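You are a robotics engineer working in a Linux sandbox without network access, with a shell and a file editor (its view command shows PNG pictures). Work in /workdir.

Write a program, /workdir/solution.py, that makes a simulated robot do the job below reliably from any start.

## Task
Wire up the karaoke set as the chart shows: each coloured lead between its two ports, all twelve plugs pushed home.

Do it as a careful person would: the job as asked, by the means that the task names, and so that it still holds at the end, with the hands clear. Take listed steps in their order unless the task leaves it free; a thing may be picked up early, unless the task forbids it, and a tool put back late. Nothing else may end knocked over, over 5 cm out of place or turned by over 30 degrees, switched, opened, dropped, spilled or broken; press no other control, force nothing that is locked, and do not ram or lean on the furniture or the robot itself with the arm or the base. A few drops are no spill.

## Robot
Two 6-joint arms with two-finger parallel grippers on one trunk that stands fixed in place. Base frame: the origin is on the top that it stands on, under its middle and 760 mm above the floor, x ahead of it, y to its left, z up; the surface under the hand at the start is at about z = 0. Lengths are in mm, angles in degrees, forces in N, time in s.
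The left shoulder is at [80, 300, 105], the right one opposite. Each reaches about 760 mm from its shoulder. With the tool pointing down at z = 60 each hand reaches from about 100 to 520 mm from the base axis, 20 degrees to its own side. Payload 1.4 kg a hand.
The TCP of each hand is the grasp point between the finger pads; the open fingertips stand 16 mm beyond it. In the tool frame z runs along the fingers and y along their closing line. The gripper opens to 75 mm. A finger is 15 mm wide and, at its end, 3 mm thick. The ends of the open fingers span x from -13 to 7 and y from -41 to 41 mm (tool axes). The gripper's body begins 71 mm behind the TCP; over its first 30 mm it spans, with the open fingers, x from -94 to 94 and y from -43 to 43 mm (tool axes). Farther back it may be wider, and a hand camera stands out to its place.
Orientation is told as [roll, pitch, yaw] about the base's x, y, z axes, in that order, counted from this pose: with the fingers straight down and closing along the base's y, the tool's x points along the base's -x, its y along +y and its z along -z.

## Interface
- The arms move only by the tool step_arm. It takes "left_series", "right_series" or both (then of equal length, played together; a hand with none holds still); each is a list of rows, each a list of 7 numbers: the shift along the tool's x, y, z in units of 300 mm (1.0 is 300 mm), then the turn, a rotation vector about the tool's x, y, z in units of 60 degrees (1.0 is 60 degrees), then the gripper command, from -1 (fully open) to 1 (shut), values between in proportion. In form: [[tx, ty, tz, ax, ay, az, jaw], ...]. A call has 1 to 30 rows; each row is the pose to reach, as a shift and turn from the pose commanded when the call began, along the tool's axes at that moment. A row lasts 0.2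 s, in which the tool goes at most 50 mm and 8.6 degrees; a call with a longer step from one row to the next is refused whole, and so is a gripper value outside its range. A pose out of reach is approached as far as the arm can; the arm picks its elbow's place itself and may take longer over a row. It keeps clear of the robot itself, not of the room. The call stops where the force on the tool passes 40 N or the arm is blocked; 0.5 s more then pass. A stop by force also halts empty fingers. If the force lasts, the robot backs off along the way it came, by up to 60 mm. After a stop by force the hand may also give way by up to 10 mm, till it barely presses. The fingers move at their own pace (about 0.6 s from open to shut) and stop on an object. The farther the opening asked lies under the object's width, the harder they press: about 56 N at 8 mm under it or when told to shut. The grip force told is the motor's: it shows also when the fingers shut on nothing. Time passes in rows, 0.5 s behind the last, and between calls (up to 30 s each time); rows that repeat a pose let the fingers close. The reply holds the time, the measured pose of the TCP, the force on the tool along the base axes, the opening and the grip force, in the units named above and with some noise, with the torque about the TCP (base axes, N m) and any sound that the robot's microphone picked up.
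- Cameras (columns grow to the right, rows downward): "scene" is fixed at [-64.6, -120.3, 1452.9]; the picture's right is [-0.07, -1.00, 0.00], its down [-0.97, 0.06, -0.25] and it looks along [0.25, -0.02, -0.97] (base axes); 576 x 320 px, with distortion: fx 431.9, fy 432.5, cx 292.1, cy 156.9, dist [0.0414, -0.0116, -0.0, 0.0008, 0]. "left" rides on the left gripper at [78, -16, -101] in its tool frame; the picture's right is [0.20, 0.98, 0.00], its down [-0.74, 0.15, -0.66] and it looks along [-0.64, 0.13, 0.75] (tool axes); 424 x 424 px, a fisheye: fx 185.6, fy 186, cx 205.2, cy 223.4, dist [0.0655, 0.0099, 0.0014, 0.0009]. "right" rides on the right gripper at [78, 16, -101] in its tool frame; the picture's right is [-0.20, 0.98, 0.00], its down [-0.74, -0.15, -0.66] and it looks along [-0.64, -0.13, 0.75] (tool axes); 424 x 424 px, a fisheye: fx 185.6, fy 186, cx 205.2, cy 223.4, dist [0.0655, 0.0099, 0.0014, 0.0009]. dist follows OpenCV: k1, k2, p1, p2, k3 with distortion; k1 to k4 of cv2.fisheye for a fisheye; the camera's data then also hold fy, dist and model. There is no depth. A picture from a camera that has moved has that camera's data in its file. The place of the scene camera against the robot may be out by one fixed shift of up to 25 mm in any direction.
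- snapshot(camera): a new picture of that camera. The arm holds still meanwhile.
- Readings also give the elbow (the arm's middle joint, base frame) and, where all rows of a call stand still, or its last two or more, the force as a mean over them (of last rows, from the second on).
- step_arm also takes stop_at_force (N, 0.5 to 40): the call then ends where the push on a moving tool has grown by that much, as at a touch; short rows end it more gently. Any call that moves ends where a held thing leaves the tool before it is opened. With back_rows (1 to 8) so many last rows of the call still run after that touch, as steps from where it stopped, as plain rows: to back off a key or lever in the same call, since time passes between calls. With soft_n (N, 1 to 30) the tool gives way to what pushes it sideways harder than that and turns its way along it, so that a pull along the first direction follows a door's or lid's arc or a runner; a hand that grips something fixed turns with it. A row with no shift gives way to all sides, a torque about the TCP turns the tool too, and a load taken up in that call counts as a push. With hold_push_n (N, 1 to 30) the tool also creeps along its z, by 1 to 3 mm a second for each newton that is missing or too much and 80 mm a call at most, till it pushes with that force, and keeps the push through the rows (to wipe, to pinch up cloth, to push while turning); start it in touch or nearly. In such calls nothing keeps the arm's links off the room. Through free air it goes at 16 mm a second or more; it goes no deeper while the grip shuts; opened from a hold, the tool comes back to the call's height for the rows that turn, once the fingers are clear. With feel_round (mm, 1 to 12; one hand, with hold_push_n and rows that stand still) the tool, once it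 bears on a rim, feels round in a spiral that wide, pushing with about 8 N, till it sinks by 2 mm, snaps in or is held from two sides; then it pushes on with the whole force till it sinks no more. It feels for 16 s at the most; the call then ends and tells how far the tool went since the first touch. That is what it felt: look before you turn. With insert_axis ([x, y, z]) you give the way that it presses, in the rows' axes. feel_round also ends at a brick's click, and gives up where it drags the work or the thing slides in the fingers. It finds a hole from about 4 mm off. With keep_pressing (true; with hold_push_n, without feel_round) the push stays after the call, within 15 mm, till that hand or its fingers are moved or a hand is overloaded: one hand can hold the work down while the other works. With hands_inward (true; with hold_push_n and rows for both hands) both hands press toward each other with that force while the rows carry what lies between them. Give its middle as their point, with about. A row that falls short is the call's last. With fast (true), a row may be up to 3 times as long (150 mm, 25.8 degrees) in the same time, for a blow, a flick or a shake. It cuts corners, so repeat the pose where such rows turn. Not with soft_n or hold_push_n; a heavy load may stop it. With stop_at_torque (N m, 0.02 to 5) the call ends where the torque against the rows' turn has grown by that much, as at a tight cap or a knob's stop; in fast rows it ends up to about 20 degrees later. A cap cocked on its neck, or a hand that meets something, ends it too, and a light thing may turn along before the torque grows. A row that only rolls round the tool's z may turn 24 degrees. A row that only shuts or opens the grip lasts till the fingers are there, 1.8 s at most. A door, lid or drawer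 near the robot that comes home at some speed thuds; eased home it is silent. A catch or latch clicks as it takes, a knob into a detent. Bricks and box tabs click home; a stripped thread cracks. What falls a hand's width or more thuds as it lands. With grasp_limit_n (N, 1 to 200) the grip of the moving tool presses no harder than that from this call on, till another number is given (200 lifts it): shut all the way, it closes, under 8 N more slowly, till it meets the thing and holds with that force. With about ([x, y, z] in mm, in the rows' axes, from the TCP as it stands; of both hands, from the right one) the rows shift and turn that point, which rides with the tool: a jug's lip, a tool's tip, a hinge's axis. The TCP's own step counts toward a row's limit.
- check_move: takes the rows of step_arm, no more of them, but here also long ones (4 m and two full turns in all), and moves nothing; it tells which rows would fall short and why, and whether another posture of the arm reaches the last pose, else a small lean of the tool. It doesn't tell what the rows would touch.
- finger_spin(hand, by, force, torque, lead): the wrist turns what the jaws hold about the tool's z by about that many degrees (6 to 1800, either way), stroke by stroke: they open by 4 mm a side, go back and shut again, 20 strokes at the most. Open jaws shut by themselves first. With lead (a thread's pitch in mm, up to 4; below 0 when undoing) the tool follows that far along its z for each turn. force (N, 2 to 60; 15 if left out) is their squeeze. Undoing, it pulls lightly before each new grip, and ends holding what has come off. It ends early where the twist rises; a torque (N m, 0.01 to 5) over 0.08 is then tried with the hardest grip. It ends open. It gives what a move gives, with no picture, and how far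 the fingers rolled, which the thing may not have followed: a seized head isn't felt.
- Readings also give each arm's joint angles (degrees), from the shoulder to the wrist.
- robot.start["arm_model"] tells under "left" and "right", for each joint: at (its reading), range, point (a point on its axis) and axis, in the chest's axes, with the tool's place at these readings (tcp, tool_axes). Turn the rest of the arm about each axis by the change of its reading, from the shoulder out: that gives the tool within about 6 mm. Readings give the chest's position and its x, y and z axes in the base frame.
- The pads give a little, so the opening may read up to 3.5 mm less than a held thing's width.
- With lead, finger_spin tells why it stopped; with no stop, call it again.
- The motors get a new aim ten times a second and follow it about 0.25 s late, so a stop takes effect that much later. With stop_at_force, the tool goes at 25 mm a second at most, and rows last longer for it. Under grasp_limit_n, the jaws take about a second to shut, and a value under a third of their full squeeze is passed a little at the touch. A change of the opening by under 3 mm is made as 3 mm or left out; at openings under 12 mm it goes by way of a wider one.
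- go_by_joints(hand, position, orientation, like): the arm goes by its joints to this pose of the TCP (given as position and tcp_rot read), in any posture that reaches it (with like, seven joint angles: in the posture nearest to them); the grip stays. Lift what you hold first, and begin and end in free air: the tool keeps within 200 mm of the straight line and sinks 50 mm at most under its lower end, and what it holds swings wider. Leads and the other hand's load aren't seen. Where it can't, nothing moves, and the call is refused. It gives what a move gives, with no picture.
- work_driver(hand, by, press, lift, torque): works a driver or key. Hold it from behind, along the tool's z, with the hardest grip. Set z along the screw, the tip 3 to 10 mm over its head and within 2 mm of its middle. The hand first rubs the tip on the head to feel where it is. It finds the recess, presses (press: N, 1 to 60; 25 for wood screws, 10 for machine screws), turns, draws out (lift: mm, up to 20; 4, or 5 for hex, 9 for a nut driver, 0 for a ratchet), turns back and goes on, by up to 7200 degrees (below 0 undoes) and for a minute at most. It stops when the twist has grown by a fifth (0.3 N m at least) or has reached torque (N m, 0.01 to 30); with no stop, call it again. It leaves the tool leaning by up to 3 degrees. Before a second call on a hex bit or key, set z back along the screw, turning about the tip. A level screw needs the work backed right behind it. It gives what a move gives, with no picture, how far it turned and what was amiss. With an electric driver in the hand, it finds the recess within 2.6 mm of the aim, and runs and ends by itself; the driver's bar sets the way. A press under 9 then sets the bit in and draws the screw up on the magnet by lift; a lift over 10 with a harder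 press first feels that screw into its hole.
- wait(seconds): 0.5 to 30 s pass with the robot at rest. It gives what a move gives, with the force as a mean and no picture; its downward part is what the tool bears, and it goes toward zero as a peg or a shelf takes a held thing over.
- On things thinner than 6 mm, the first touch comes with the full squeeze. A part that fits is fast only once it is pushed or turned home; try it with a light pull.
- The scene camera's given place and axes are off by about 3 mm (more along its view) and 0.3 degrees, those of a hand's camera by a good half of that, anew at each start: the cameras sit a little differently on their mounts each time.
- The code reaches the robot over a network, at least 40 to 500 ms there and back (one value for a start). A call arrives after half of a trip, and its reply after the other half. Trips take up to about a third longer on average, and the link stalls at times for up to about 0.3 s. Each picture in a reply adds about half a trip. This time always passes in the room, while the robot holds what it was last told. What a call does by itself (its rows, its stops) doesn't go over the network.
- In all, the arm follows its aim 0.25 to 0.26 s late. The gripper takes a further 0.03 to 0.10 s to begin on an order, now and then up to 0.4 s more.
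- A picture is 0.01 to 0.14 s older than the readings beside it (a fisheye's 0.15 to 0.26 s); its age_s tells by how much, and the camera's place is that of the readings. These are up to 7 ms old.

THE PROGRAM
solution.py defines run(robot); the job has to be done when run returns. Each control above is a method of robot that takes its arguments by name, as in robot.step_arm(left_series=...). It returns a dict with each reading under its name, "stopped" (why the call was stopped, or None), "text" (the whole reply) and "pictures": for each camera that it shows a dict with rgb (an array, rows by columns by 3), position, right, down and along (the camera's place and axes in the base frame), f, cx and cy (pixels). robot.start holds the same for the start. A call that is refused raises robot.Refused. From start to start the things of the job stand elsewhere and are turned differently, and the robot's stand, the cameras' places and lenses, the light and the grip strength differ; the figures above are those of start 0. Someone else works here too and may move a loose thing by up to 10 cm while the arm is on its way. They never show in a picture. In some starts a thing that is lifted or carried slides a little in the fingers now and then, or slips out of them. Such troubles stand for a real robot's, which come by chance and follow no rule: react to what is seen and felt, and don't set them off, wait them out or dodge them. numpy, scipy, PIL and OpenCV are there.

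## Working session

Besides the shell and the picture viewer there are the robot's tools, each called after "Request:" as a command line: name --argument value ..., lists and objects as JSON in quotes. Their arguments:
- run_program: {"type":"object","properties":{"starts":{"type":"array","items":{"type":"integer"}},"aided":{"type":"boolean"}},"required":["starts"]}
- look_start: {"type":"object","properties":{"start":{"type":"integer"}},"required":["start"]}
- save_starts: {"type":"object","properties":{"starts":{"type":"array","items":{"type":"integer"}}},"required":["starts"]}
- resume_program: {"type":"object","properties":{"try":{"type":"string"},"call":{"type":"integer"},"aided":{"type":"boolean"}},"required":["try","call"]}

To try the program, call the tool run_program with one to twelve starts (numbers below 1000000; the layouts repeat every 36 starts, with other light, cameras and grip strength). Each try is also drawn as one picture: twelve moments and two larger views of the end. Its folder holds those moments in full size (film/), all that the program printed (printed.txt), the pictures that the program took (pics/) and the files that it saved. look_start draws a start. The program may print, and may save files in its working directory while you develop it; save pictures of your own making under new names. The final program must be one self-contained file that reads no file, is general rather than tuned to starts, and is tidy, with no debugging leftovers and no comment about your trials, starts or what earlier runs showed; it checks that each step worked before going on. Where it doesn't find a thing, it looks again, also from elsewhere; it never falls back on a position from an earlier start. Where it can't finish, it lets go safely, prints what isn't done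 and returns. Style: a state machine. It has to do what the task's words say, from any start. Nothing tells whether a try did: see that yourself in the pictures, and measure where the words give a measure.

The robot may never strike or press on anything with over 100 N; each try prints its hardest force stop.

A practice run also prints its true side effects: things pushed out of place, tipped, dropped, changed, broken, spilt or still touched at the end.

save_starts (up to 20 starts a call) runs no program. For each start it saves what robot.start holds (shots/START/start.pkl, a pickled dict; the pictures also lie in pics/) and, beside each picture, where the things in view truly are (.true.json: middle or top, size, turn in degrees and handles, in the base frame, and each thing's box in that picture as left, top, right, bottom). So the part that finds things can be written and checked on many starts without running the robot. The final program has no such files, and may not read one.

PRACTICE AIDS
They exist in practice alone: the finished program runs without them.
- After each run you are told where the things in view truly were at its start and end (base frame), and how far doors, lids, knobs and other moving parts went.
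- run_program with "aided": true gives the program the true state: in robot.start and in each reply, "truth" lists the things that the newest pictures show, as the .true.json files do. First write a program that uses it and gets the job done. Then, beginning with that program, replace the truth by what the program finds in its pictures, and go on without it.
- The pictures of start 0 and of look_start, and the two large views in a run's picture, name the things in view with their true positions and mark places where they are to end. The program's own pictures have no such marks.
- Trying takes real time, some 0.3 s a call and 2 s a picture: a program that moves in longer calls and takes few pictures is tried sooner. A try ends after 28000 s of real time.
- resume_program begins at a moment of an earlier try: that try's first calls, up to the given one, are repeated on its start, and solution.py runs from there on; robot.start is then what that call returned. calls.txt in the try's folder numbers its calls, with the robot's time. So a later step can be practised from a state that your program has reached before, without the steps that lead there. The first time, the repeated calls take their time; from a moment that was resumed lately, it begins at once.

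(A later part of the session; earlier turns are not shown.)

```bash
cd /workdir && cat src/40_plugs.py src/50_arm.py
```

```text
# ---------------------------------------------------------------- the plugs

BODY_LENGTH, BOOT_LENGTH = 32.0, 10.0
SMALL_PLUGS = ("purple", "red")
EDGE_BIAS = -0.3  # pixels by which a plug's outline shows beyond its true one
DROOP = 0.8  # degrees by which a plug's tip sinks once it hangs in the fingers
HAND_FRAME = tool_axes(45, 0)


class Plug:
    """A plug. The pose is the middle of its coloured body, then its pitch and yaw."""

    def __init__(self, colour, pose):
        self.colour, self.label = colour, COLOURS.index(colour) + 1
        self.radius, self.pin = (6.0, 14.0) if colour in SMALL_PLUGS else (7.5, 30.0)
        self.pose = np.array(pose, float)
        self.covariance = np.diag([20.0, 20, 1.5, 1.5, 10]) ** 2
        self.seen_from = None

    @staticmethod
    def direction(pose):
        return heading(pose[4]) * math.cos(math.radians(pose[3])) + UP * math.sin(math.radians(pose[3]))

    @property
    def middle(self):
        return self.pose[:3]

    @property
    def yaw(self):
        return self.pose[4]

    @property
    def axis(self):
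        return self.direction(self.pose)

    @property
    def tip(self):
        return self.middle + self.axis * (BODY_LENGTH / 2 + self.pin)

    def sample(self, view, image, along, across):
        """What an image holds on a grid that lies through the plug's axis and faces the camera."""
        axis = self.axis
        aside = unit(np.cross(axis, self.middle - view.eye))
        grid = self.middle + np.array(along)[:, None, None] * axis + np.array(across)[:, None] * aside
        return view.sample(image, view.project(grid))

    def likeness(self, view):
        """How well the body matches the picture, from 0 to 1."""
        def share(along, across):
            return np.mean(self.sample(view, view.colour, along, across) == self.label)

        body = share([-13, -6, 0, 6, 13], self.radius * np.array([-0.6, 0, 0.6]))
        beside = share([-10, -3, 3, 10], [-self.radius - 3, self.radius + 3])
        return body * (1 - 0.7 * beside) * (1 - 0.5 * share([-23, 23], [-3, 3]))

    def forwardness(self, view):
        """Above 0 if the black boot and the coloured cord are at the rear, below 0 if the pin is."""
        vivid = self._vividness(view)

        def rearness(way):
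            cord = self.sample(view, vivid, way * np.arange(29, 40, 2), np.arange(-4, 5)).max(axis=1).mean()
            boot = self.sample(view, view.grey, way * np.arange(20, 25), [-1, 0, 1]).mean()
            return cord - boot / TABLE_TONE.mean()

        return rearness(-1) - rearness(1)

    def track(self, view, reach, least_share=0.42):
        """Corrects the pose by the body's outline, looking up to reach pixels off. Tells whether enough of it shows."""
        stiffness = np.linalg.cholesky(np.linalg.inv(self.covariance + self._drift(view))).T
        pose = self.pose
        for radius in (reach, 3, 2):
            along, offsets, tangents = self._outline(view, pose)
            if len(along) < 10:
                return False

            def outline(at):
                return at[:3] + along[:, None] * self.direction(at) + offsets

            pixels = view.project(outline(pose))
            normals = unit((view.project(outline(pose) + 0.1 * tangents) - pixels)[:, ::-1] * [1, -1])
            normals *= np.sign(np.sum(normals * (view.project(outline(pose) + 0.1 * offsets) - pixels), axis=1))[:, None]
            shifts = self._edges(view, pixels, normals, radius)
            found = ~np.isnan(shifts)
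            if found.sum() < max(8, 0.4 * len(found)):
                return False

            def misfit(at):
                return (np.sum((view.project(outline(at)) - pixels) * normals, axis=1) + at[5] - shifts)[found] / 0.3

            def prior(at):
                return np.append(stiffness @ (at[:5] - self.pose), (at[5] - EDGE_BIAS) / 0.2)

            fit, spread, rest = robust_fit(misfit, prior, np.append(pose, 0))
            pose = fit[:5]
        if np.sum(np.abs(rest) < 2.5) < least_share * len(found):
            return False
        self.pose, self.covariance, self.seen_from = pose, spread[:5, :5], view.eye
        return True

    def colour_end(self, view, starts, way, steps):
        """How far along a way from some points the plug's colour fades most steeply, and how steeply."""
        pixels = view.project(np.array(starts)[:, None] + steps[:, None] * way)
        fading = -np.gradient(view.sample(self._vividness(view), pixels).mean(axis=0), steps)
        peaks = [at for at in range(1, len(steps) - 1) if fading[at - 1] < fading[at] >= fading[at + 1]]
        if not peaks:
            return 0.0, 0.0
        best = max(peaks, key=lambda at: fading[at])
        return steps[best] + (steps[1] - steps[0]) * peak_offset(*fading[best - 1:best + 2]), fading[best]

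    def _drift(self, view):
        """How much less certain the pose has become since the last picture."""
        moved = 0 if self.seen_from is None else np.linalg.norm(view.eye - self.seen_from)
        return np.diag([0.3 + 0.015 * moved] * 3 + [0.2 + 0.005 * moved] * 2) ** 2

    def _vividness(self, view):
        """How much of the plug's colour each pixel has: 0 where it is grey, about 1 on the plug."""
        colours = self.sample(view, view.rgb, np.arange(-15, 16, 3), np.arange(-8, 9)).reshape(-1, 3)
        labels = self.sample(view, view.colour, np.arange(-15, 16, 3), np.arange(-8, 9)).ravel()
        colour = np.average(colours, axis=0, weights=(labels == self.label) + 1e-6)
        tint = colour - colour.mean()
        return view.rgb @ np.float32(tint / (tint @ tint + 1e-3))

    def _rim(self, view, pose, points):
        """Takes points as (along the axis, angle from the camera's side, whether on a straight edge).

        Gives how far along the axis they lie, how far off it, and which way the outline runs there."""
        axis = self.direction(pose)
        aside = unit(np.cross(axis, view.eye - pose[:3]))
        along, angle, straight = (np.array(column)[:, None] for column in zip(*points))
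        offsets = self.radius * (np.cos(angle) * np.cross(aside, axis) + np.sin(angle) * aside)
        return along[:, 0], offsets, np.where(straight, axis, np.cross(axis, unit(offsets)))

    def _outline(self, view, pose):
        """The part of the body's silhouette that is in sight, as _rim gives it."""
        axis, sight = self.direction(pose), view.eye - pose[:3]
        height = np.linalg.norm(np.cross(axis, sight))
        limb = math.acos(min(1.0, self.radius / height))
        points = []
        for end in (-BODY_LENGTH / 2, BODY_LENGTH / 2):
            faces_eye = (sight @ axis - end) * end > 0
            points += [(end, angle, False) for angle in np.radians(np.arange(-172.5, 180, 15))
                       if (abs(angle) > limb) == faces_eye]
        count = int(10 * height / np.linalg.norm(sight))
        points += [(at, angle, True) for at in np.linspace(-16, 16, count + 2)[1:-1] for angle in (-limb, limb)]
        along, offsets, tangents = self._rim(view, pose, points)
        places = pose[:3] + along[:, None] * axis + offsets
        boot = pose[:3] - (BODY_LENGTH / 2 + np.linspace(0, BOOT_LENGTH, 6))[:, None] * axis - view.eye
        keep = (view.sample(view.hidden, view.project(places)[None])[0] == 0) & (
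            np.linalg.norm(np.cross(unit(places - view.eye)[:, None], boot), axis=2).min(axis=1) > 4.5)
        return along[keep], offsets[keep], tangents[keep]

    def _edges(self, view, pixels, normals, radius):
        """How far along each normal the plug's colour ends, or nan."""
        shifts = np.full(len(pixels), np.nan)
        steps = np.arange(-radius - 2, radius + 2.1, 0.25)
        places = pixels[:, None] + steps[:, None] * normals[:, None]
        inside = view.sample(view.colour, places) == self.label
        change = np.gradient(view.sample(view.rgb, places), axis=1)
        sharpness = np.linalg.norm(change - 0.7 * change.mean(axis=2, keepdims=True), axis=2)
        for index, (flags, profile) in enumerate(zip(inside, sharpness)):
            ends = [at for at in range(7, len(steps) - 8) if flags[at - 5:at + 1].all() and not flags[at + 1:at + 6].any()]
            if ends:
                end = min(ends, key=lambda at: abs(steps[at]))
                best = end - 6 + int(np.argmax(profile[end - 6:end + 7]))
                if abs(best - end) < 6:
                    shifts[index] = steps[best] + 0.25 * peak_offset(*profile[best - 1:best + 2])
        return shifts


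class HeldPlug(Plug):
    """A plug between the fingers, posed as if the tool stood at the origin with the axes HAND_FRAME.

    The camera sees its rear face and, just above that, the top of its front end."""

    def __init__(self, plug, position, axes, aside):
        swing = HAND_FRAME @ axes.T
        x, _, z = swing @ (plug.middle - position)
        super().__init__(plug.colour, [x, aside, z, math.degrees(math.asin((swing @ heading(plug.yaw))[2])) - DROOP, 0])
        self.sightings = 0

    @property
    def rear(self):
        return self.middle - self.axis * BODY_LENGTH / 2

    def in_room(self, point, position, axes):
        return position + axes @ HAND_FRAME.T @ point

    def tool_pose(self, tip, way, roll):
        """The tool's pose that puts the plug's tip at a place and its axis along a level way, rolled about that."""
        axes = turn(roll * way) @ turn([0, 0, yaw_of(way)]) @ turn([0, self.pose[3], 0]) @ turn([0, 0, -self.yaw]) @ HAND_FRAME
        return tip - self.in_room(self.tip, 0, axes), axes

    def track(self, view, reach, least_share=0.42):
        """Finds the rear face, up to reach mm off, and the pitch from how high the front end shows above it."""
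        view = copy.copy(view)
        view.shift(np.zeros(3), HAND_FRAME)
        before, self.covariance, self.seen_from = self.pose, np.diag([0.0, 3, 3, 0, 0]) ** 2, None
        shifts = np.array(list(product([0], *[np.arange(-reach, reach + 0.1, 0.5)] * 2)))
        vivid, ring = self._vividness(view), self._outline(view, before)[1]
        labels = view.sample(view.colour, view.project(self.rear + np.array([0.6 * ring, 0.8 * ring])))
        if np.mean((labels > 0) & (labels != self.label)) > 0.3:
            return False
        inner, outer = (view.sample(vivid, view.project(self.rear + shifts[:, None] + ring * (1 + margin / self.radius)))
                        for margin in (-0.7, 0.7))
        self.pose = before + [*shifts[np.clip(inner - outer, 0, 0.3).sum(axis=1).argmax()], 0, 0]
        if not super().track(view, 2, least_share):
            self.pose = before
            return False
        rear = self.rear
        sight = rear + self.radius * UP - view.eye
        starts = [rear + [BODY_LENGTH, aside, self.radius] for aside in (-1.5, 0, 1.5)]
        rise, sharpness = self.colour_end(view, starts, UP, np.arange(BODY_LENGTH * sight[2] / sight[0] + 2, 5, 0.25))
        if sharpness > 0.2:
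            self.sightings += 1
            pitch = math.degrees((rise + EDGE_BIAS) / BODY_LENGTH)
            self.pose[3] += (pitch - self.pose[3]) / min(self.sightings + 2, 4)
            self.pose[:3] = rear + self.axis * BODY_LENGTH / 2
        return True

    def _drift(self, view):
        return 1e-4 * np.eye(5)

    def _outline(self, view, pose):
        return self._rim(view, pose, [(-BODY_LENGTH / 2, angle, False) for angle in np.radians(np.arange(-142.5, 150, 15))])

    def _edges(self, view, pixels, normals, radius):
        """Where along each normal the tint fades most steeply, or nan."""
        steps = np.arange(-radius - 0.5, radius + 0.6, 0.25)
        vivid = view.sample(self._vividness(view), pixels[:, None] + steps[:, None] * normals[:, None])
        shifts = np.full(len(pixels), np.nan)
        for index, fading in enumerate(-4 * np.gradient(vivid, axis=1)):
            best = int(np.argmax(fading))
            if 0 < best < len(steps) - 1 and fading[best] > 0.08:
                shifts[index] = steps[best] + 0.25 * peak_offset(*fading[best - 1:best + 2])
        return shifts


def find_plugs(view, colours=COLOURS):
    """The plugs that lie on the table in a picture."""
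    plugs = []
    for colour in colours:
        model = Plug(colour, np.zeros(5))
        mask = np.uint8((view.colour == model.label) & (view.hidden == 0))
        inset = cv2.distanceTransform(cv2.morphologyEx(mask, cv2.MORPH_CLOSE, disc(1)), cv2.DIST_L2, 5)
        rows, columns = np.nonzero(inset > 1.5)
        rays = view.ray(np.column_stack([columns, rows]))
        ranges = (model.radius - view.eye[2]) / np.minimum(rays[:, 2], -1e-3)
        thick = (ranges < 400) & ((inset[rows, columns] - 0.3) * ranges / view.focal[0] > 0.6 * model.radius)
        cores = np.zeros_like(mask)
        cores[rows[thick], columns[thick]] = 1
        count, pieces = cv2.connectedComponents(cv2.dilate(cores, disc(1)))
        for piece in range(1, count):
            chosen = thick & (pieces[rows, columns] == piece)
            middle = view.eye + np.mean(rays[chosen] * ranges[chosen, None], axis=0)
            trials = [Plug(colour, [*(middle + shift * heading(yaw)), 0, yaw])
                      for yaw in range(-80, 91, 10) for shift in (0, -4, 4, -8, 8)]
            plug = max(trials, key=lambda trial: trial.likeness(view))
            if plug.likeness(view) < 0.5 or not plug.track(view, 4, least_share=0.68) or plug.likeness(view) < 0.65:
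                continue
            if plug.sample(view, view.hidden, [-30, 0, 30], [0]).any():
                continue
            if plug.forwardness(view) < 0:
                plug.pose[3:] = -plug.pose[3], plug.yaw - math.copysign(180, plug.yaw)
            if all(np.linalg.norm(plug.middle - other.middle) > 12 for other in plugs):
                plugs.append(plug)
    return plugs


# ---------------------------------------------------------------- the arms

DRIVEN_JOINTS = [0, 1, 3, 4, 5, 6]
JOINT_STIFFNESS = np.array([80.0, 80, 80, 10, 10, 10])  # N m per radian
DEAD_BAND = np.array([0.15, 0.33, -0.32, 0.55, 0.27, 0.2])  # degrees that friction lets each joint trail
WIGGLE = [4 * DEAD_BAND * (-1) ** row * (1 - row / 12) for row in range(12)] + [0 * DEAD_BAND] * 3
USUAL_ERRORS = np.array([0, 0.5, -1.1, 1.6, 0, 0, -1, 0, 0, 0])  # see Chain.corrected
ERROR_SPREAD = np.array([0.3, 0.4, 0.6, 3, 2, 3, 0.3, 2, 2, 2])
FREE_RADIUS = 275.0  # from here outward a hand is clear of its own shoulder
FULL_OPENING = 75.0
MOST_ROWS = 30


class Trouble(Exception):
    """A step did not work out."""


class Chain:
    """An arm's kinematics in the base frame."""

    def __init__(self, model, chest_position, chest_axes):
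        def pick(name):
            return np.array(model[name], float)[DRIVEN_JOINTS]

        chest_axes = np.array(chest_axes, float)
        self.rest, self.limits = pick("at"), pick("range")
        self.pivots, self.hinges = pick("point") @ chest_axes + chest_position, unit(pick("axis") @ chest_axes)
        self.position = np.array(model["tcp"]) @ chest_axes + chest_position
        self.axes = Rotation.from_matrix((np.array(model["tool_axes"]) @ chest_axes).T).as_matrix()

    def corrected(self, errors):
        """The chain as it truly is, given how far each joint, the hand's pitch and its place at rest are off."""
        chain = copy.copy(self)
        chain.rest, chain.axes = self.rest - errors[:6], self.axes @ turn([0, errors[6], 0])
        shift = self.position + errors[7:] - chain.forward(self.rest)[0]
        chain.pivots, chain.position = self.pivots + shift, self.position + shift
        return chain

    def forward(self, joints):
        """The tool's position and axes, and the Jacobian in metres and radians."""
        rotation, shift, hinges, pivots = np.eye(3), np.zeros(3), [], []
        for hinge, pivot, angle in zip(self.hinges, self.pivots, np.radians(joints - self.rest)):
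            hinges.append(rotation @ hinge)
            pivots.append(rotation @ pivot + shift)
            rotation = rotation @ cv2.Rodrigues(hinge * angle)[0]
            shift = pivots[-1] - rotation @ pivot
        position = rotation @ self.position + shift
        return position, rotation @ self.axes, np.hstack([np.cross(hinges, position - pivots) / 1000, hinges]).T

    def solve(self, position, axes, joints):
        """The joint angles for a pose that lie nearest to the given ones, or None."""
        for _ in range(30):
            reached, turned, jacobian = self.forward(joints)
            miss = np.concatenate([(position - reached) / 1000, np.radians(turn_of(axes @ turned.T))])
            if np.linalg.norm(miss) < 1e-5:
                return joints
            step = np.degrees(np.linalg.lstsq(jacobian, miss, rcond=1e-4)[0])
            joints = joints + step * min(1.0, 25 / np.abs(step).max())
        return None

    def give(self, joints, force, point):
        """How far the aim has to lie beyond the joints for the tool to exert a force at a point."""
        position, _, jacobian = self.forward(joints)
        return np.degrees(jacobian.T @ np.concatenate([force, np.cross(point - position, force) / 1000]) / JOINT_STIFFNESS)


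class Arm:
    """One arm. Its joints are soft, so it keeps apart where it is and where it has been told to be (its aim)."""

    def __init__(self, robot, side):
        self.robot, self.side, self.jaw, self.snaps = robot, side, -1.0, 0
        self.outward = 1 if side == "left" else -1
        self.grip_middle = 0.0  # how far aside its camera shows a plug that lies midway between the fingers
        self.as_read = Chain(robot.start["arm_model"][side], robot.start["chest position"], robot.start["chest axes"])
        self.chain = self.as_read.corrected(USUAL_ERRORS)
        self._read(robot.start)
        self._start_afresh()

    @property
    def position(self):
        return self.chain.forward(self.joints)[0]

    @property
    def axes(self):
        return self.chain.forward(self.joints)[1]

    def _start_afresh(self):
        """Notes that the aim is where the arm is, and that the sag under the aim is yet to be measured."""
        self.aim, self.sag, self.sag_aim = self.joints, np.zeros(6), np.zeros(6)

    def _read(self, reply):
        side = self.side
        position = np.array(reply[side + "_position"], float)
        axes = Rotation.from_euler("xyz", reply[side + "_tcp_rot"], degrees=True).as_matrix() @ TOOL_DOWN
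        self.joints = self.as_read.solve(position, axes, np.array(reply[side + "_joint angles"])[DRIVEN_JOINTS])
        self.opening = reply[side + "_width"]
        self.snaps += "snap" in str(reply.get("heard"))

    def _series(self, aims):
        position, axes, _ = self.as_read.forward(self.aim)
        return {self.side + "_series": [
            [*map(float, (there - position) @ axes / 300), *map(float, turn_of(axes.T @ turned) / 60), self.jaw]
            for there, turned, _ in map(self.as_read.forward, aims)]}

    def follow(self, aims):
        """Plays joint aims, one a row."""
        for first in range(0, len(aims), MOST_ROWS):
            part = aims[first:first + MOST_ROWS]
            reply = self.robot.step_arm(**self._series(part))
            self._read(reply)
            self.aim = part[-1]
            if reply["stopped"] or "out of reach" in reply["text"]:
                self._start_afresh()
                raise Trouble(f"the {self.side} arm was stopped: {reply['stopped'] or 'out of reach'}")

    def _line(self, start, end, pace):
        """Joint aims along a straight line of the tool, pace mm apart."""
        (here, axes, _), (there, turned, _) = self.chain.forward(start), self.chain.forward(end)
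        swing = turn_of(turned @ axes.T)
        count = max(1, math.ceil(np.linalg.norm(there - here) / pace), math.ceil(np.linalg.norm(swing) / 7.8))
        aims = [start]
        for share in np.arange(1, count + 1) / count:
            aims.append(self._solve(here + share * (there - here), turn(share * swing) @ axes, aims[-1]))
        return aims[1:]

    def _solve(self, position, axes, near):
        joints = self.chain.solve(position, axes, near)
        if joints is None or np.any(joints < self.chain.limits[:, 0] + 1) or np.any(joints > self.chain.limits[:, 1] - 1):
            raise Trouble(f"the {self.side} arm cannot reach {np.round(position)}")
        return joints

    def _aims(self, poses):
        joints, aims = self.joints, []
        for position, axes in poses:
            joints = self._solve(position, axes, joints)
            aims.append(joints + self.sag)
        return aims

    def _path(self, poses, pace):
        aims = [self.aim]
        for aim in self._aims(poses):
            if np.abs(aim - aims[-1]).max() > 1e-3:
                aims += self._line(aims[-1], aim, pace) + [aim]
        return aims

    def can_follow(self, *poses):
        try:
            self._path(poses, 30)
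            return "fall short" not in self.robot.check_move(**self._series(self._aims(poses)))["text"]
        except (Trouble, self.robot.Refused):
            return False

    def can_take(self, *poses):
        """Tells whether poses are in reach with some room to spare, coming by way of the free space round the shoulder."""
        lead_in = []
        for position, axes in ((self.position, self.axes), poses[0]):
            outward = (position - self.chain.pivots[0]) * [1, 1, 0]
            lead_in.append((position + max(FREE_RADIUS - np.linalg.norm(outward), 0) * unit(outward), axes))
        return self.can_follow(*lead_in, *[(position - [10, 0, 0], axes) for position, axes in poses])

    def move(self, *poses, pace=30, exact=False):
        """Goes through poses in free air. To end exactly, a dying wiggle frees the joints from their friction."""
        aims = self._path(poses, pace)
        self.follow(aims[1:] + [aims[-1] + wiggle for wiggle in (WIGGLE if exact else WIGGLE[-1:])])
        if exact:
            news = min(1.0, 0.5 + np.linalg.norm(self.aim - self.sag_aim) / 20)
            self.sag, self.sag_aim = self.sag + news * (self.aim - self.joints - self.sag), self.aim

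    def press(self, poses, force, point, wiggle=False):
        """Makes for nearby poses, one after the other, and exerts a force at a point once it is there."""
        aims = [self.aim]
        for aim in self._aims(poses):
            aims += self._line(aims[-1], aim + self.chain.give(aim - self.sag, force, point), 8 if wiggle else 30)
        self.follow(aims[1:] + [aims[-1] + offset for offset in (WIGGLE if wiggle else WIGGLE[-2:])])

    def grip(self, opening):
        self.jaw = float(np.clip(1 - 2 * opening / FULL_OPENING, -1, 1))
        self.follow([self.aim])

    def look(self):
        picture = self.robot.snapshot(camera=self.side)["pictures"][self.side]
        view = View(picture, *self.as_read.forward(self.joints)[:2], self.opening)
        view.shift(self.position, self.axes)
        view.arm, view.joints = self, self.joints
        return view


def calibrate(arms, sightings):
    """Corrects the arms' chains from (view, box) pairs: a box stands level and in one place, however it is seen.

    Returns the boxes by name."""
    firsts = {box.name: box.pose[[0, 1, 5]] for _, box in sightings}
    weights = [np.linalg.inv(np.linalg.cholesky(2 * box.covariance + np.diag([0.8] * 3 + [0.3, 0.5, 0.3]) ** 2))
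               for _, box in sightings]
    usual, spread = np.tile(USUAL_ERRORS, len(arms)), np.tile(ERROR_SPREAD, len(arms))

    def places(x):
        return dict(zip(firsts, x[len(usual):].reshape(-1, 3)))

    def misfit(x):
        for arm, errors in zip(arms, np.split(x[:len(usual)], len(arms))):
            arm.chain = arm.as_read.corrected(errors)
        misses = []
        for (view, box), weight in zip(sightings, weights):
            position, axes, _ = view.arm.chain.forward(view.joints)
            back, (*place, yaw) = view.tool_axes @ axes.T, places(x)[box.name]
            origin = view.tool_position + back @ ([*place, PORT_HEIGHT] - position)
            angles = Rotation.from_matrix(back @ turn([0, 0, yaw])).as_euler("xyz", degrees=True)
            misses.append(weight @ (box.pose - [*origin, *angles]))
        return np.concatenate(misses)

    fit, _, _ = robust_fit(misfit, lambda x: (x[:len(usual)] - usual) / spread, np.concatenate([usual, *firsts.values()]))
    return {name: Box(name, place, place[2]) for name, place in places(fit).items()}
```

```bash
cd /workdir && cat src/30_faces.py; cat dev.py rv.py t21.py t31.py t32.py tt.sh ts.sh pu.sh
```

```text
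# ---------------------------------------------------------------- the boxes

# Capitals as pen strokes, 69 high: the width of each and its lines as x, y, x, y, ...
GLYPHS = {
    " ": (28, []),
    "1": (56, [[11, 52, 30, 65, 30, 5], [12, 5, 47, 5]]),
    "2": (56, [[10, 54, 18, 64, 37, 64, 44, 55, 42, 43, 10, 12, 10, 5, 46, 5]]),
    "A": (72, [[9, 0, 33, 69, 39, 69, 63, 0], [20, 23, 52, 23]]),
    "B": (72, [[46, 36, 61, 28, 61, 13, 48, 6, 14, 6, 14, 63, 46, 63, 57, 57, 57, 44, 46, 36, 14, 36]]),
    "C": (72, [[60, 52, 51, 62, 30, 64, 15, 54, 11, 35, 15, 15, 30, 5, 51, 6, 62, 18]]),
    "E": (67, [[58, 6, 14, 6, 14, 63, 56, 63], [14, 35, 53, 35]]),
    "F": (61, [[14, 0, 14, 63, 52, 63], [14, 32, 51, 32]]),
    "G": (78, [[62, 53, 53, 63, 30, 64, 15, 54, 11, 35, 15, 15, 30, 5, 52, 5, 66, 13, 66, 31, 45, 31]]),
    "H": (72, [[14, 0, 14, 69], [58, 0, 58, 69], [14, 35, 58, 35]]),
    "I": (28, [[14, 0, 14, 69]]),
    "L": (61, [[14, 69, 14, 6, 53, 6]]),
    "M": (83, [[13, 0, 13, 69, 19, 69, 42, 2, 64, 69, 70, 69, 70, 0]]),
    "N": (72, [[13, 0, 13, 69, 17, 69, 55, 0, 59, 0, 59, 69]]),
    "O": (78, [[48, 64, 30, 64, 15, 54, 11, 35, 15, 15, 30, 5, 48, 5, 63, 15, 67, 35, 63, 54, 48, 64]]),
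    "R": (72, [[14, 0, 14, 63, 48, 63, 60, 56, 60, 40, 48, 32, 14, 32], [42, 32, 62, 0]]),
    "S": (67, [[54, 54, 46, 64, 22, 64, 13, 55, 15, 43, 52, 28, 56, 16, 46, 5, 20, 5, 10, 16]]),
    "T": (61, [[7, 63, 54, 63], [30, 63, 30, 0]]),
    "U": (72, [[13, 69, 13, 20, 22, 6, 48, 6, 58, 20, 58, 69]]),
    "X": (67, [[9, 0, 57, 69], [58, 0, 10, 69]]),
}
PORT_HEIGHT = 30.0
ART_SCALE = 2
ART_MARGIN = 20


def lettering(text):
    """The text in white on black, capitals 69 pixels high, the first row at the foot."""
    image = np.zeros((70, sum(GLYPHS[letter][0] for letter in text)), np.uint8)
    left = 0
    for letter in text:
        width, strokes = GLYPHS[letter]
        cv2.polylines(image, [np.int32(stroke).reshape(-1, 2) + [left, 0] for stroke in strokes], False, 255, 13)
        left += width
    return np.float32(image) / 255


class Panel:
    """What the front of a box looks like, in mm: a to the right and b up from the middle of its row of ports."""

    def __init__(self, half_width, foot, top, depth, ports, words, tones, cone=None):
        self.half_width, self.foot, self.top, self.depth = half_width, foot, top, depth
        self.ports, self.tones = {label: a for label, (a, _) in ports.items()}, tones
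        self.pitch = np.diff(list(self.ports.values()))[:1]  # the step from port to port, if there are several
        self.corner = np.array([-round(half_width), round(foot)]) - ART_MARGIN
        size = (np.array([round(half_width), round(top)]) + ART_MARGIN - self.corner) * ART_SCALE + 1
        self.grid = np.dstack(np.meshgrid(*map(np.arange, size))) / ART_SCALE + self.corner
        self.art = np.ones(size[::-1], np.float32)
        self.patches, self.edges = [], []
        for a, bore in ports.values():
            self._paint_disc((a, 0), 9, tones["socket"])
            self._paint_disc((a, 0), bore + 1.4, tones["ring"])
            self._paint_disc((a, 0), bore, tones["socket"] * 0.7)
            self.patches.append(((a, 0), (11, 11)))
        self.title = [self._paint_word(*word) for word in words][0]
        for a in np.linspace(12 - half_width, half_width - 12, round(half_width / 10)):
            self.edges += [((a, foot), (0, -1)), ((a, top), (0, 1))]
        for b in np.linspace(foot + 12, top - 12, round((top - foot) / 20)):
            self.edges += [((-half_width, b), (-1, 0)), ((half_width, b), (1, 0))]
        if cone:
            b, radius = cone
            self._paint_disc((0, b), radius, tones["cone"])
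            for angle in np.radians(np.arange(0, 360, 30)):
                self.patches.append(((radius * math.cos(angle), b + radius * math.sin(angle)), (7, 7)))

    def _paint_disc(self, centre, radius, tone):
        inside = (radius - np.linalg.norm(self.grid - centre, axis=2)) * ART_SCALE + 0.5
        self.art += np.float32(np.clip(inside, 0, 1) * (tone - self.art))

    def _paint_word(self, text, a, b, height):
        image, scale = np.pad(lettering(text), 20), 69 / height
        place = (self.grid - (a, b)) * scale + (np.array(image.shape[::-1]) - 1) / 2
        ink = cv2.remap(cv2.GaussianBlur(image, (0, 0), 0.2 * scale), np.float32(place), None, cv2.INTER_LINEAR)
        self.art += ink * (self.tones["ink"] - self.art)
        width = (image.shape[1] - 40) / scale
        count = math.ceil(width / 24)
        for piece in range(count):
            self.patches.append(((a + width * ((piece + 0.5) / count - 0.5), b), (width / count / 2 + 2, height / 2 + 2)))
        return self.window((a, b), (max(width / 2 + 3, 24), height / 2 + 2))

    def window(self, centre, half):
        """The slice of the art round a place."""
        low, high = (np.round((np.array(centre) + side * np.array(half) - self.corner) * ART_SCALE).astype(int)
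                     for side in (-1, 1))
        return np.s_[low[1]:high[1] + 1, low[0]:high[0] + 1]


LARGE_BORE, SMALL_BORE = 3.3, 1.8
LIGHT_PANEL = {"ink": 0.2, "socket": 0.15, "ring": 0.55}
GREY_PANEL = {"ink": 2.7, "socket": 0.45, "ring": 1.15}
DARK_PANEL = {"ink": 3.5, "socket": 0.7, "ring": 1.6, "cone": 0.6}


def source_panel(title, labels, bore):
    words = [(title, -0.25, 32.2, 10.55), (labels[0], -30.25, 17, 9), (labels[1], 29.75, 17, 9)]
    return Panel(74.3, -24.5, 44.4, 130, {labels[0]: (-30, bore), labels[1]: (30, bore)}, words, GREY_PANEL)


def speaker_panel(title):
    words = [(title, -0.25, 131.7, 10.6), ("IN", -0.25, 17, 8.8)]
    return Panel(54.2, -24.6, 144.6, 120, {"IN": (0, LARGE_BORE)}, words, DARK_PANEL, cone=(75, 44.5))


def mixer_panel():
    ports = {"OUT L": (-100, LARGE_BORE), "MIC 1": (-60, LARGE_BORE), "MIC 2": (-20, LARGE_BORE),
             "MUSIC L": (20, SMALL_BORE), "MUSIC R": (60, SMALL_BORE), "OUT R": (100, LARGE_BORE)}
    heights = {"OUT": 8.0, "MIC": 8.55, "MUSIC": 5.8}
    words = [(label, a - 0.25, 16.8, heights[label.split()[0]]) for label, (a, _) in ports.items()]
    return Panel(123.5, -23.5, 63.5, 110, ports, [("ECHO MIXER", -0.25, 51.7, 10.5)] + words, LIGHT_PANEL)


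PANELS = {"MIXER": mixer_panel(), "LEFT": speaker_panel("LEFT"), "RIGHT": speaker_panel("RIGHT"),
          "MICS": source_panel("MICS", "AB", LARGE_BORE), "MUSIC": source_panel("MUSIC", "LR", SMALL_BORE)}


class Box:
    """A box. The pose is the middle of its row of ports and three angles: roll, pitch and the yaw of the way in."""

    def __init__(self, name, place, yaw, spread=(15, 15, 2, 1.5, 1.5, 5)):
        self.name, self.panel = name, PANELS[name]
        self.pose = np.array([*place[:2], PORT_HEIGHT, 0, 0, yaw], float)
        self.covariance = np.diag(spread) ** 2.0
        self.seen_from = None
        self.share = 0.0  # how much of the print in plain view was found in the last picture

    @staticmethod
    def frame(pose):
        """The front's origin and its axes to the right, up and inward."""
        inward, left, up = Rotation.from_euler("xyz", pose[3:], degrees=True).as_matrix().T
        return pose[:3], -left, up, inward

    @property
    def yaw(self):
        return self.pose[5]

    @property
    def inward(self):
        return self.frame(self.pose)[3]

    def place(self, ab):
        origin, right, up, _ = self.frame(self.pose)
        ab = np.asarray(ab, float)
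        return origin + ab[..., :1] * right + ab[..., 1:] * up

    def port(self, label):
        return self.place([self.panel.ports[label], 0])

    def corners(self):
        panel = self.panel
        front = self.place(list(product((-panel.half_width, panel.half_width), (panel.foot, panel.top))))
        return np.vstack([front, front + panel.depth * self.inward])

    def track(self, view, reach, others=()):
        """Corrects the pose by a new picture, looking up to reach mm off. Tells whether the front was seen."""
        trial = copy.copy(self)
        moved = 0 if self.seen_from is None else np.linalg.norm(view.eye - self.seen_from)
        covariance = self.covariance + np.diag([0.7 + 0.04 * moved] * 3 + [0.3 + 0.012 * moved] * 3) ** 2
        stiffness = np.linalg.cholesky(np.linalg.inv(covariance)).T
        blind = view.hidden | cv2.dilate(np.uint8(view.colour > 0), disc(2))
        for other in others:
            corners = other.corners()
            depth = (corners - self.pose[:3]) @ self.inward
            if depth.min() < -5:
                view.cover(blind, corners - np.maximum(depth, 0)[:, None] * self.inward)
        for radius in [r for r in (16, 8) if r < 2 * reach] + [4, 2.5]:
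            marks, score, share = trial._marks(view, blind, radius)
            if len(marks) < 4 or (score < 0.6 and (radius > 4 or self.seen_from is None)):
                return False
            places, rays, weights = map(np.array, zip(*marks))

            def misfit(pose):
                origin, right, up, inward = self.frame(pose)
                hits = view.eye - origin + rays * ((origin - view.eye) @ inward / (rays @ inward))[:, None]
                return np.sum((hits @ np.array([right, up]).T - places) * weights, axis=1)

            trial.pose, trial.covariance, rest = robust_fit(misfit, lambda pose: stiffness @ (pose - self.pose), trial.pose)
        if np.mean(np.abs(rest) < 3) < 0.6:
            return False
        self.pose, self.covariance, self.seen_from, self.share = trial.pose, trial.covariance, view.eye, share
        return True

    def is_in_plain_view(self, view):
        sight = self.pose[:3] - view.eye
        hidden = view.sample(view.hidden, view.project(self.place(self.panel.grid[::20, ::20])))
        return np.linalg.norm(sight) < 330 and unit(sight) @ self.inward > 0.6 and hidden.mean() < 0.3

    def title_likeness(self, view):
        """How well the title reads as this box's, from -1 to 1."""
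        panel = self.panel
        places = panel.grid[panel.title]
        pixels = view.project(self.place(places))
        clear = view.sample(view.hidden, pixels) == 0
        if clear.mean() < 0.7:
            return 0.0
        art = cv2.GaussianBlur(panel.art, (0, 0), 0.7 * self._grain(view, places.mean(axis=(0, 1))) * ART_SCALE)[panel.title]
        image = view.sample(view.grey, pixels)
        parts = [part / (cv2.blur(part, (41, 81)) + 1e-3) for part in (art, image)]
        return np.corrcoef(*[(part - part.mean(axis=1, keepdims=True))[clear] for part in parts])[0, 1]

    def _marks(self, view, blind, radius):
        """Finds print and edges near where they are expected.

        Each mark is a place on the panel, the ray that shows it and the direction and weight in which it counts."""
        panel = self.panel
        pixels = view.project(self.place(panel.grid))
        image, clear = view.sample(view.grey, pixels), view.sample(blind, pixels) == 0
        found, score, plain = [], 0.0, []
        for centre, half in panel.patches:
            grain = self._grain(view, centre)
            match = self._match_patch(image, clear, centre, half, radius, grain)
            if grain < 2.5 and clear[panel.window(centre, half)].mean() > 0.8:
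                plain.append(bool(match) and np.linalg.norm(match[1]) < 1.5)
            if match:
                likeness, shift, directions = match
                found += [(centre, shift, direction) for direction in directions]
                score += likeness ** 2 * len(directions) / 2
        for centre, outward in panel.edges:
            if radius <= (4 if outward == (0, -1) else 8):
                shift = self._match_edge(view, image, clear, centre, np.array(outward), radius)
                if shift is not None:
                    found.append((centre, shift, 0.6 * np.array(outward)))
        return [(centre, unit(self.place(centre + shift) - view.eye),
                 direction / math.hypot(0.12, 0.15 * self._grain(view, centre)))
                for centre, shift, direction in found], score, sum(plain) / (len(plain) + 1)

    def _grain(self, view, place):
        """How many mm of the panel one pixel covers."""
        sight = self.place(place) - view.eye
        return np.linalg.norm(sight) / view.focal[0] / math.sqrt(max(unit(sight) @ self.inward, 0.01))

    def _match_patch(self, image, clear, centre, half, radius, grain):
        panel = self.panel
        window, margin = panel.window(centre, half), round(radius * ART_SCALE)
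        around = tuple(slice(part.start - margin, part.stop + margin) for part in window)
        if grain > 3.2 or clear[window].mean() < 0.25:
            return None
        art = cv2.GaussianBlur(panel.art[around], (0, 0), 0.7 * grain * ART_SCALE)
        middle = np.s_[margin:-margin, margin:-margin]
        if radius > 4:
            scores = cv2.matchTemplate(image[around], art[middle], cv2.TM_CCOEFF_NORMED)
        else:
            scores = cv2.matchTemplate(art, image[window], cv2.TM_CCOEFF_NORMED, mask=np.uint8(clear[window]))[::-1, ::-1]
        scores = np.where(np.abs(scores) <= 1, scores, 0)
        steps = np.arange(-margin, margin + 1) / margin
        row, column = np.unravel_index(np.argmax(scores - 0.05 * np.add.outer(steps ** 2, steps ** 2)), scores.shape)
        if not (0 < row < 2 * margin and 0 < column < 2 * margin) or scores[row, column] < 0.7:
            return None
        near = scores[row - 1:row + 2, column - 1:column + 2]
        slope = np.array([near[1, 2] - near[1, 0], near[2, 1] - near[0, 1]]) / 2
        twist = (near[0, 0] + near[2, 2] - near[0, 2] - near[2, 0]) / 4
        bend = -np.array([[near[1, 0] + near[1, 2] - 2 * near[1, 1], twist], [twist, near[0, 1] + near[2, 1] - 2 * near[1, 1]]])
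        sharpness, axes = np.linalg.eigh(bend)
        firm = [(value, axis) for value, axis in zip(sharpness, axes.T) if value > max(0.15 * sharpness[1], 1e-4)]
        fine = sum(axis * np.clip(slope @ axis / value, -1, 1) for value, axis in firm)
        trust = math.sqrt(clear[window].mean()) * min(1.0, 0.35 / math.sqrt(1.001 - near[1, 1] ** 2))
        return near[1, 1], (np.array([column, row]) - margin + fine) / ART_SCALE, [trust * axis for _, axis in firm]

    def _match_edge(self, view, image, clear, centre, outward, radius):
        _, right, up, inward = self.frame(self.pose)
        sight, grain = view.eye - self.place(centre), self._grain(view, centre)
        wall = self.panel.depth * (sight @ (outward[0] * right + outward[1] * up)) / (self.panel.depth - sight @ inward)
        window = self.panel.window(centre, np.where(outward == 0, 7, radius + 1.5))
        if grain > 3.2 or not clear[window].all() or 0 < wall < radius + 3:
            return None
        profile = image[window].mean(axis=abs(outward[1]))[::outward.sum()]
        step = np.gradient(cv2.GaussianBlur(profile[None], (0, 0), 1.0)[0]) * ART_SCALE * grain
        step = -step if self.panel.tones["ink"] < 1 else np.abs(step)
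        best = 2 + int(np.argmax(step[2:-2]))
        rivals = step[np.abs(np.arange(len(step)) - best) > 2.5 * grain * ART_SCALE]
        if best in (2, len(step) - 3) or step[best] < 5 or rivals.max(initial=0) > 0.6 * step[best]:
            return None
        return self.panel.grid[window].mean(axis=(0, 1)) - centre + outward * (
            best + peak_offset(*step[best - 1:best + 2]) - (len(step) - 1) / 2) / ART_SCALE


def fit_box(guess, view, others=()):
    """The box as a picture shows it near a guess, or None. A row of like ports also fits one port off, so that is tried too."""
    def merit(box):
        return box.share + box.title_likeness(view) - np.linalg.norm(box.pose[:2] - guess.pose[:2]) / 200

    fits = []
    for reach, aside in product((8, 16), (0, *guess.panel.pitch, *-guess.panel.pitch)):
        box = copy.copy(guess)
        box.pose = np.append(guess.place([aside, 0]), guess.pose[3:])
        if box.track(view, reach, others):
            fits.append(box)
            if merit(box) > 1.2:
                break
    return max(fits, key=merit, default=None)


def fine_detail(image):
    """What is left of a picture of 2 mm a pixel without its grain and its shading."""
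    return cv2.GaussianBlur(image, (0, 0), 1.3) - cv2.GaussianBlur(image, (0, 0), 4)


def find_boxes(view, names):
    """Searches a picture for the fronts of boxes that stand on the table and face the robot."""
    patterns, hits = {}, {name: [] for name in names}
    for name in names:
        panel = PANELS[name]
        half = np.array([panel.half_width, (panel.top - panel.foot) / 2]) - 5
        window = panel.window((0, (panel.top + panel.foot) / 2), half)
        thinned = np.s_[::2 * ART_SCALE, ::2 * ART_SCALE]
        patterns[name] = (fine_detail(cv2.blur(panel.art, (3, 3))[window][thinned]), panel.grid[window][0, 0])
    a, b = np.meshgrid(np.arange(-320, 321, 2.0), np.arange(-42, 165, 2.0))
    shade = np.log(view.grey.clip(0) + 25)
    blind = view.hidden | cv2.dilate(np.uint8(view.colour > 0), disc(1))
    for yaw, distance in product(range(-24, 25, 8), np.geomspace(150, 400, 26)):
        plane = Box(names[0], view.eye + distance * heading(yaw), yaw)
        coarse = view.project(plane.place(np.dstack([a, b])[::4, ::4]))
        pixels = view.sample(np.float32(coarse), np.dstack([a - a[0, 0], b - b[0, 0]]) / 8)
        detail = fine_detail(view.sample(shade, pixels)) * (cv2.dilate(view.sample(blind, pixels), disc(4)) == 0)
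        for name, (pattern, corner) in patterns.items():
            strip = detail[:len(pattern) + 22]
            power = cv2.matchTemplate(strip ** 2, np.ones_like(pattern), cv2.TM_CCORR) + 2e-4 * pattern.size
            scores = cv2.matchTemplate(strip, pattern, cv2.TM_CCORR) / np.sqrt(power * np.sum(pattern ** 2))
            row, column = np.unravel_index(scores.argmax(), scores.shape)
            hits[name].append((scores.max(), yaw, list(plane.place([a[row, column], b[row, column]] - corner)[:2])))
    found = []
    for name in names:
        tried = []
        for score, yaw, place in sorted(hits[name], reverse=True):
            if score < 0.3 or len(tried) == 3:
                break
            if all(math.dist(place, other) > 30 for other in tried):
                tried.append(place)
                box = fit_box(Box(name, place, yaw, spread=(30, 30, 10, 3, 3, 10)), view)
                if box and (box.title_likeness(view) > 0.75 or (name == "MIXER" and box.share > 0.8)):
                    found.append(box)
                    break
    return [box for box in found if not any(
        np.linalg.norm(other.pose[:3] - box.pose[:3]) < 60 and other.title_likeness(view) > box.title_likeness(view)
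        for other in found)]




# ---- dev harness
import pickle, time, functools, traceback
np.set_printoptions(precision=1,suppress=True,linewidth=200)
LOG=[]; CALLS=[0]; TR=open('trace.txt','w')
def tr(*a): print('%4d'%CALLS[0],*a,file=TR,flush=True)
class Rec:
    def __init__(s,robot): s.r=robot; s.start=dict(robot.start); s.Refused=robot.Refused; s.keep('start',{},robot.start)
    def keep(s,n,k,o): LOG.append((n,k,{a:({c:{x:y for x,y in p.items() if x!='rgb'} for c,p in b.items()} if a=='pictures' else b) for a,b in o.items()}))
    def __getattr__(s,n):
        def f(**k):
            try: o=getattr(s.r,n)(**k)
            except s.Refused as e: tr('REFUSED',n,e); raise
            CALLS[0]+=1; s.keep(n,k,o)
            if o.get('stopped') or o.get('heard') or 'out of reach' in o['text']: tr('   !',o.get('stopped'),o.get('heard'),[l[:160] for l in o['text'].split('\n') if 'reach' in l])
            return o
        return f
def wrap(cls,name,before=None,after=None):
    f=getattr(cls,name)
    @functools.wraps(f)
    def g(s,*a,**k):
        if before: before(s,*a,**k)
        try: o=f(s,*a,**k)
        except Trouble as e:
            if before: tr('   TROUBLE',e)
            raise
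        if after: after(s,o,*a,**k)
        return o
    setattr(cls,name,g)
def snap_state(s):
    d={k:v for k,v in vars(s).items() if k!='robot'}; rs=[a.robot for a in s.arms]
    for a in s.arms: a.robot=None
    STATES.append((CALLS[0],pickle.loads(pickle.dumps(plain(d)))))
    for a,r in zip(s.arms,rs): a.robot=r
def plain(o,memo=None):
    memo={} if memo is None else memo
    if isinstance(o,(Arm,Chain,Box,Plug,Socket,Block)):
        if id(o) not in memo:
            memo[id(o)]=d={'__cls':type(o).__name__}; d.update({k:plain(v,memo) for k,v in vars(o).items() if k!='panel'})
        return memo[id(o)]
    if isinstance(o,dict): return {k:plain(v,memo) for k,v in o.items()}
    if isinstance(o,list): return [plain(v,memo) for v in o]
    return o
def unplain(o,memo=None):
    memo={} if memo is None else memo
    if isinstance(o,dict) and '__cls' in o:
        if id(o) not in memo:
            memo[id(o)]=x=object.__new__(globals()[o['__cls']]); vars(x).update({k:unplain(v,memo) for k,v in o.items() if k!='__cls'})
            if isinstance(x,Box): x.panel=PANELS[x.name]
        return memo[id(o)]
    if isinstance(o,dict): return {k:unplain(v,memo) for k,v in o.items()}
    if isinstance(o,list): return [unplain(v,memo) for v in o]
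    return o
STATES=[]
def boxes(s): return ' '.join('%s(%.0f,%.0f,%.1f)'%(n,*b.pose[[0,1,5]]) for n,b in sorted(s.boxes.items(),key=lambda k:-k[1].pose[1]))
def loose(s): return ' '.join('%s(%.0f,%.0f,%.0f)'%(p.colour[:2],*p.pose[[0,1,4]]) for p in sorted(s.loose,key=lambda p:-p.pose[1]))
def entering(name):
    def f(s):
        snap_state(s); STATES[-1]+=(name,)
        if name!='choose': tr(name.upper(),s.socket,s.arm and s.arm.side,*(('tilt',s.tilt,s.roll,s.behind,s.plug.pose,'spot',s.spot and s.spot.pose[:2]) if name=='pick' else ()))
    return f
for name in 'survey choose search make_room locate verify pick lay_down carry enter regrip push back_off recover finish'.split():
    wrap(Wiring,name,entering(name),(lambda s,o:tr(boxes(s),'\n    ',loose(s))) if name in('survey','finish','make_room','search') else None)
def force(s): return np.array([o for n,_,o in LOG if 'left_position' in o][-1][s.arm.side+'_wrist_force'])
def on_sight(s,_):
    w=s.socket.way; e=s.socket.port-s.tip(); tr('     gap %.1f side %.1f up %.1f'%(e@w,e@np.cross(UP,w),e[2]),getattr(s,'_F',''),'box',s.socket.box.pose[[0,1,2,5]],'' if s._tb else 'NOBOX','held',s.held.pose[1:],'' if OKS['h'] else 'NOHELD','f',force(s).round()); s._F=''
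OKS={}
wrap(Wiring,'sight',None,on_sight)
wrap(Wiring,'track_box',None,lambda s,o,*a,**k:(setattr(s,'_tb',o),s.held and STATES[-1][2] in('push','back_off','recover') and tr('       seen %.1f miss %.1f'%(s.depth(),np.linalg.norm(s.miss())),s.socket.box.pose[[0,1,5]],o)))
wrap(HeldPlug,'track',None,lambda s,o,*a:OKS.update(h=o))
def on_press(a,o,poses,f,p,wiggle=False):
    s=JOB[0]
    if s.held: w=s.socket.way; e=s.socket.port-s.tip(); tr('     %s%.1f > %.1f side %.1f up %.1f'%('P' if wiggle else 'T',np.linalg.norm(f),e@w,e@np.cross(UP,w),e[2]),'f',force(s).round())
    else: tr('     press %.1f'%np.linalg.norm(f),a.position,a.position-poses[0][0],'box',s.socket.box.pose[[0,1,5]],'f',force(s).round())
wrap(Arm,'press',None,on_press); JOB=[None]
wrap(Wiring,'take_hold',None,lambda s,o,p:tr('     hold',s.held.pose,s.arm.opening,'f',force(s).round()))
wrap(Plug,'colour_end',None,lambda s,o,v,st,way,steps:OKS.update(e=(s.middle+o[0]*way,o[1])))
wrap(Socket,'measure',lambda s,v:OKS.update(e=(s.port-99*s.way,0)),lambda s,o,v:tr('     measure',s.label,o,s.gap and round(s.gap,1),'seen %.1f sharp %.2f'%((s.port-OKS['e'][0])@s.way,OKS['e'][1]),s.home,s.box.pose[[0,1,5]]))
wrap(Wiring,'note_box',lambda s,b,*a,**k:setattr(s,'_bp',b.pose),lambda s,o,b,v,least_shift=0:(not o or np.linalg.norm(b.pose-s._bp)>5) and tr('     note',b.name,o,s._bp[[0,1,2,5]],b.pose))
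def run(robot):
    r=Rec(robot); t=time.time()
    try:
        if RESUME:
            job=object.__new__(Wiring); call,d,name=[x for x in pickle.load(open(RESUME[0],'rb')) if x[0]==RESUME[1]][0]
            vars(job).update(unplain(d)); job.robot=r; CALLS[0]=call
            for a in job.arms: a.robot=r; a._read(robot.start) if a.side+'_position' in robot.start else None
            job.survey=getattr(job,name)
        else: job=Wiring(r)
        JOB[0]=job; job.run()
    except Exception: tr(traceback.format_exc()); raise
    finally:
        tr('real time %.0f'%(time.time()-t)); pickle.dump(LOG,open('log.pkl','wb')); pickle.dump(STATES,open('states.pkl','wb'))
RESUME=None
import pickle,json,glob,os,numpy as np,cv2
from sol import *
from mont import mont
np.set_printoptions(precision=1,suppress=True,linewidth=200)
def unplain(o,memo=None):
    memo={} if memo is None else memo
    if isinstance(o,dict) and '__cls' in o:
        if id(o) not in memo:
            memo[id(o)]=x=object.__new__(globals()[o['__cls']]); vars(x).update({k:unplain(v,memo) for k,v in o.items() if k!='__cls'})
            if isinstance(x,Box): x.panel=PANELS[x.name]
        return memo[id(o)]
    if isinstance(o,dict): return {k:unplain(v,memo) for k,v in o.items()}
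    if isinstance(o,list): return [unplain(v,memo) for v in o]
    return o
class Run:
    def __init__(s,name):
        s.d=glob.glob(f'runs/{name}*')[0]; s.L=pickle.load(open(s.d+'/log.pkl','rb')); s.S=pickle.load(open(s.d+'/states.pkl','rb'))
        s.snaps=[i for i,x in enumerate(s.L) if x[0]=='snapshot']
        s.files=sorted((int(os.path.basename(f).split('_')[0]),f) for f in glob.glob(s.d+'/pics/*.png') if not os.path.basename(f).startswith('000'))
        assert len(s.files)==len(s.snaps),(len(s.files),len(s.snaps))
    def state(s,call,after=False):
        c,d,n=[x for x in s.S if x[0]>=call][0] if after else [x for x in s.S if x[0]<=call][-1]
        j=object.__new__(Wiring); vars(j).update(unplain(d)); return j
    def view(s,call,job=None):
        k=max(i for i,c in enumerate(s.snaps) if c<=call); call=s.snaps[k]; job=job or s.state(max(call,[x[0] for x in s.S if x[2]=='choose'][0]))
        side=s.L[call][1]['camera']; p=dict(s.L[call][2]['pictures'][side]); p['rgb']=cv2.imread(s.files[k][1])[...,::-1]
        arm=[a for a in job.arms if a.side==side][0]; arm._read([o for n,_,o in s.L[:call] if 'left_position' in o][-1])
        class R:
            def snapshot(_,camera): return {'pictures':{camera:p}}
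        arm.robot=R(); v=arm.look(); v.call=call; return v
def canvas(v,S=3): return cv2.resize(np.uint8(255*np.clip(v.rgb[...,::-1]/230,0,1)**.8),None,fx=S,fy=S,interpolation=cv2.INTER_CUBIC)
def poly(im,uv,S,col=(0,0,255),closed=False): cv2.polylines(im,[np.int32(((np.asarray(uv)+.5)*S-.5)*16)],closed,col,1,cv2.LINE_AA,4)
def dots(im,uv,S,col=(0,0,255)):
    for p in np.asarray(uv): cv2.circle(im,tuple(np.int32(((p+.5)*S-.5)*16)),20,col,-1,cv2.LINE_AA,4)
def crop(im,v,pt,S,h):
    c=np.int32(v.project(pt)*S); im=cv2.copyMakeBorder(im,h,h,h,h,0); c=np.clip(c,0,im.shape[0]-2*h-1); o=im[c[1]:c[1]+2*h,c[0]:c[0]+2*h][::-1,::-1].copy()
    cv2.putText(o,str(v.call),(4,16),0,.55,(0,255,255),1); return o
class Fake:
    class Refused(Exception): pass
    n=0
    def check_move(s,**k): s.n+=1; return {'text':'ok'}
from rv import *
import sys
R=Run(sys.argv[1]); ims=[]
for c in map(int,sys.argv[2:]):
    j=R.state(c,after=False); 
    if j.held is None: j=R.state(c,after=True)
    v=R.view(c,j); h=j.held; S=4; im=canvas(v,S)
    w=copy.copy(v); w.shift(np.zeros(3),HAND_FRAME)
    a,o,t=h._outline(w,h.pose); dots(im,w.project(h.middle+a[:,None]*h.axis+o),S)
    ims.append(crop(im,w,h.middle,S,210)); g=copy.copy(h); print(v.call,h.pose,g.track(v,6),g.pose,j.arm.opening)
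cv2.imwrite('v/a.png',mont(ims,3))
from rv import *
import sys
R=Run(sys.argv[1])
for c in map(int,sys.argv[2:]):
    j=R.state(c); j.robot=Fake()
    for a in j.arms: a.robot=j.robot
    p=j.plug
    print(c,j.socket,p.pose,j.in_the_way,j.stances_at(j.socket),j.socket.box.pose)
    print('   ',[(t,r,round(float(j.room_at(j.socket,t,r)),1)) for r in (0,14,28) for t in PLUGGING_TILTS])
    print('   ',[j.can_grasp(p,t,8) for t in PLUGGING_TILTS])
from rv import *
R=Run('040_start58'); j=R.state(430); s=j.socket; arm=j.arm_for(s)
names=list(j.boxes)+['plug']*20
B=j.blocks(s); 
def worst(shape,pose):
    out=[]
    for n,b in list(zip(names,B))+[('T',TABLE)]:
        P=pose[0]+shape@pose[1].T; o=np.abs((P-b.middle)@b.axes)-b.half; d=np.linalg.norm(np.maximum(o,0),axis=1)+np.minimum(o.max(1),0)
        out.append((round(float(d.min()),1),n,shape[d.argmin()].round().tolist()))
    return sorted(out)[:2]
for tilt in (46,39,33):
  for roll in (0,7,14,21,28,35,42):
    print(tilt,roll,*[worst(hand_shape(arm,o),rolled(grasp_pose(s.plug_at(g),tilt,8),s.plug_at(g),roll)) for o,g in ((OPEN,28),(12,9))])
#!/bin/bash
d=${1:-$(ls -d runs/* | tail -1)}; sed -e 's/ (the readings.*//' -e 's/the \([a-z]*\) plug for/\1/' -e 's/  */ /g' -e 's/\[ /[/g' -e 's/ \]/]/g' $d/trace.txt | cut -c1-200
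#!/bin/bash
./tt.sh $1 | grep -vE "gap|CARRY|ENTER|T[0-9]|None snap|seen .* miss|P[23]\.|hold|PUSH|VERIFY|press|LOCATE|LAY_DOWN|measure.* True [0-9.]* seen -?[01]\..* True" | awk '/^ [a-z][a-z]\(/{if(n++)next} {print}' | cut -c1-190
#!/bin/bash
for r in "$@"; do echo $r; ./tt.sh $r | grep -E "PUSH| T[0-9]|seen .* miss|snap|BACK" | tr -d '[]' | awk '/PUSH/{printf "\n%s %s %s %s %s:", $1,$3,$4,$5,$6} /BACK/{printf " BACKOFF"} / T[0-9]/{printf " %s",$2; if(s){printf "=%s",-$4; s=0}} /seen/{printf "=%s(%.0f)",$3,$6} /snap/{printf " SNAP"; s=1}'; echo; done
```

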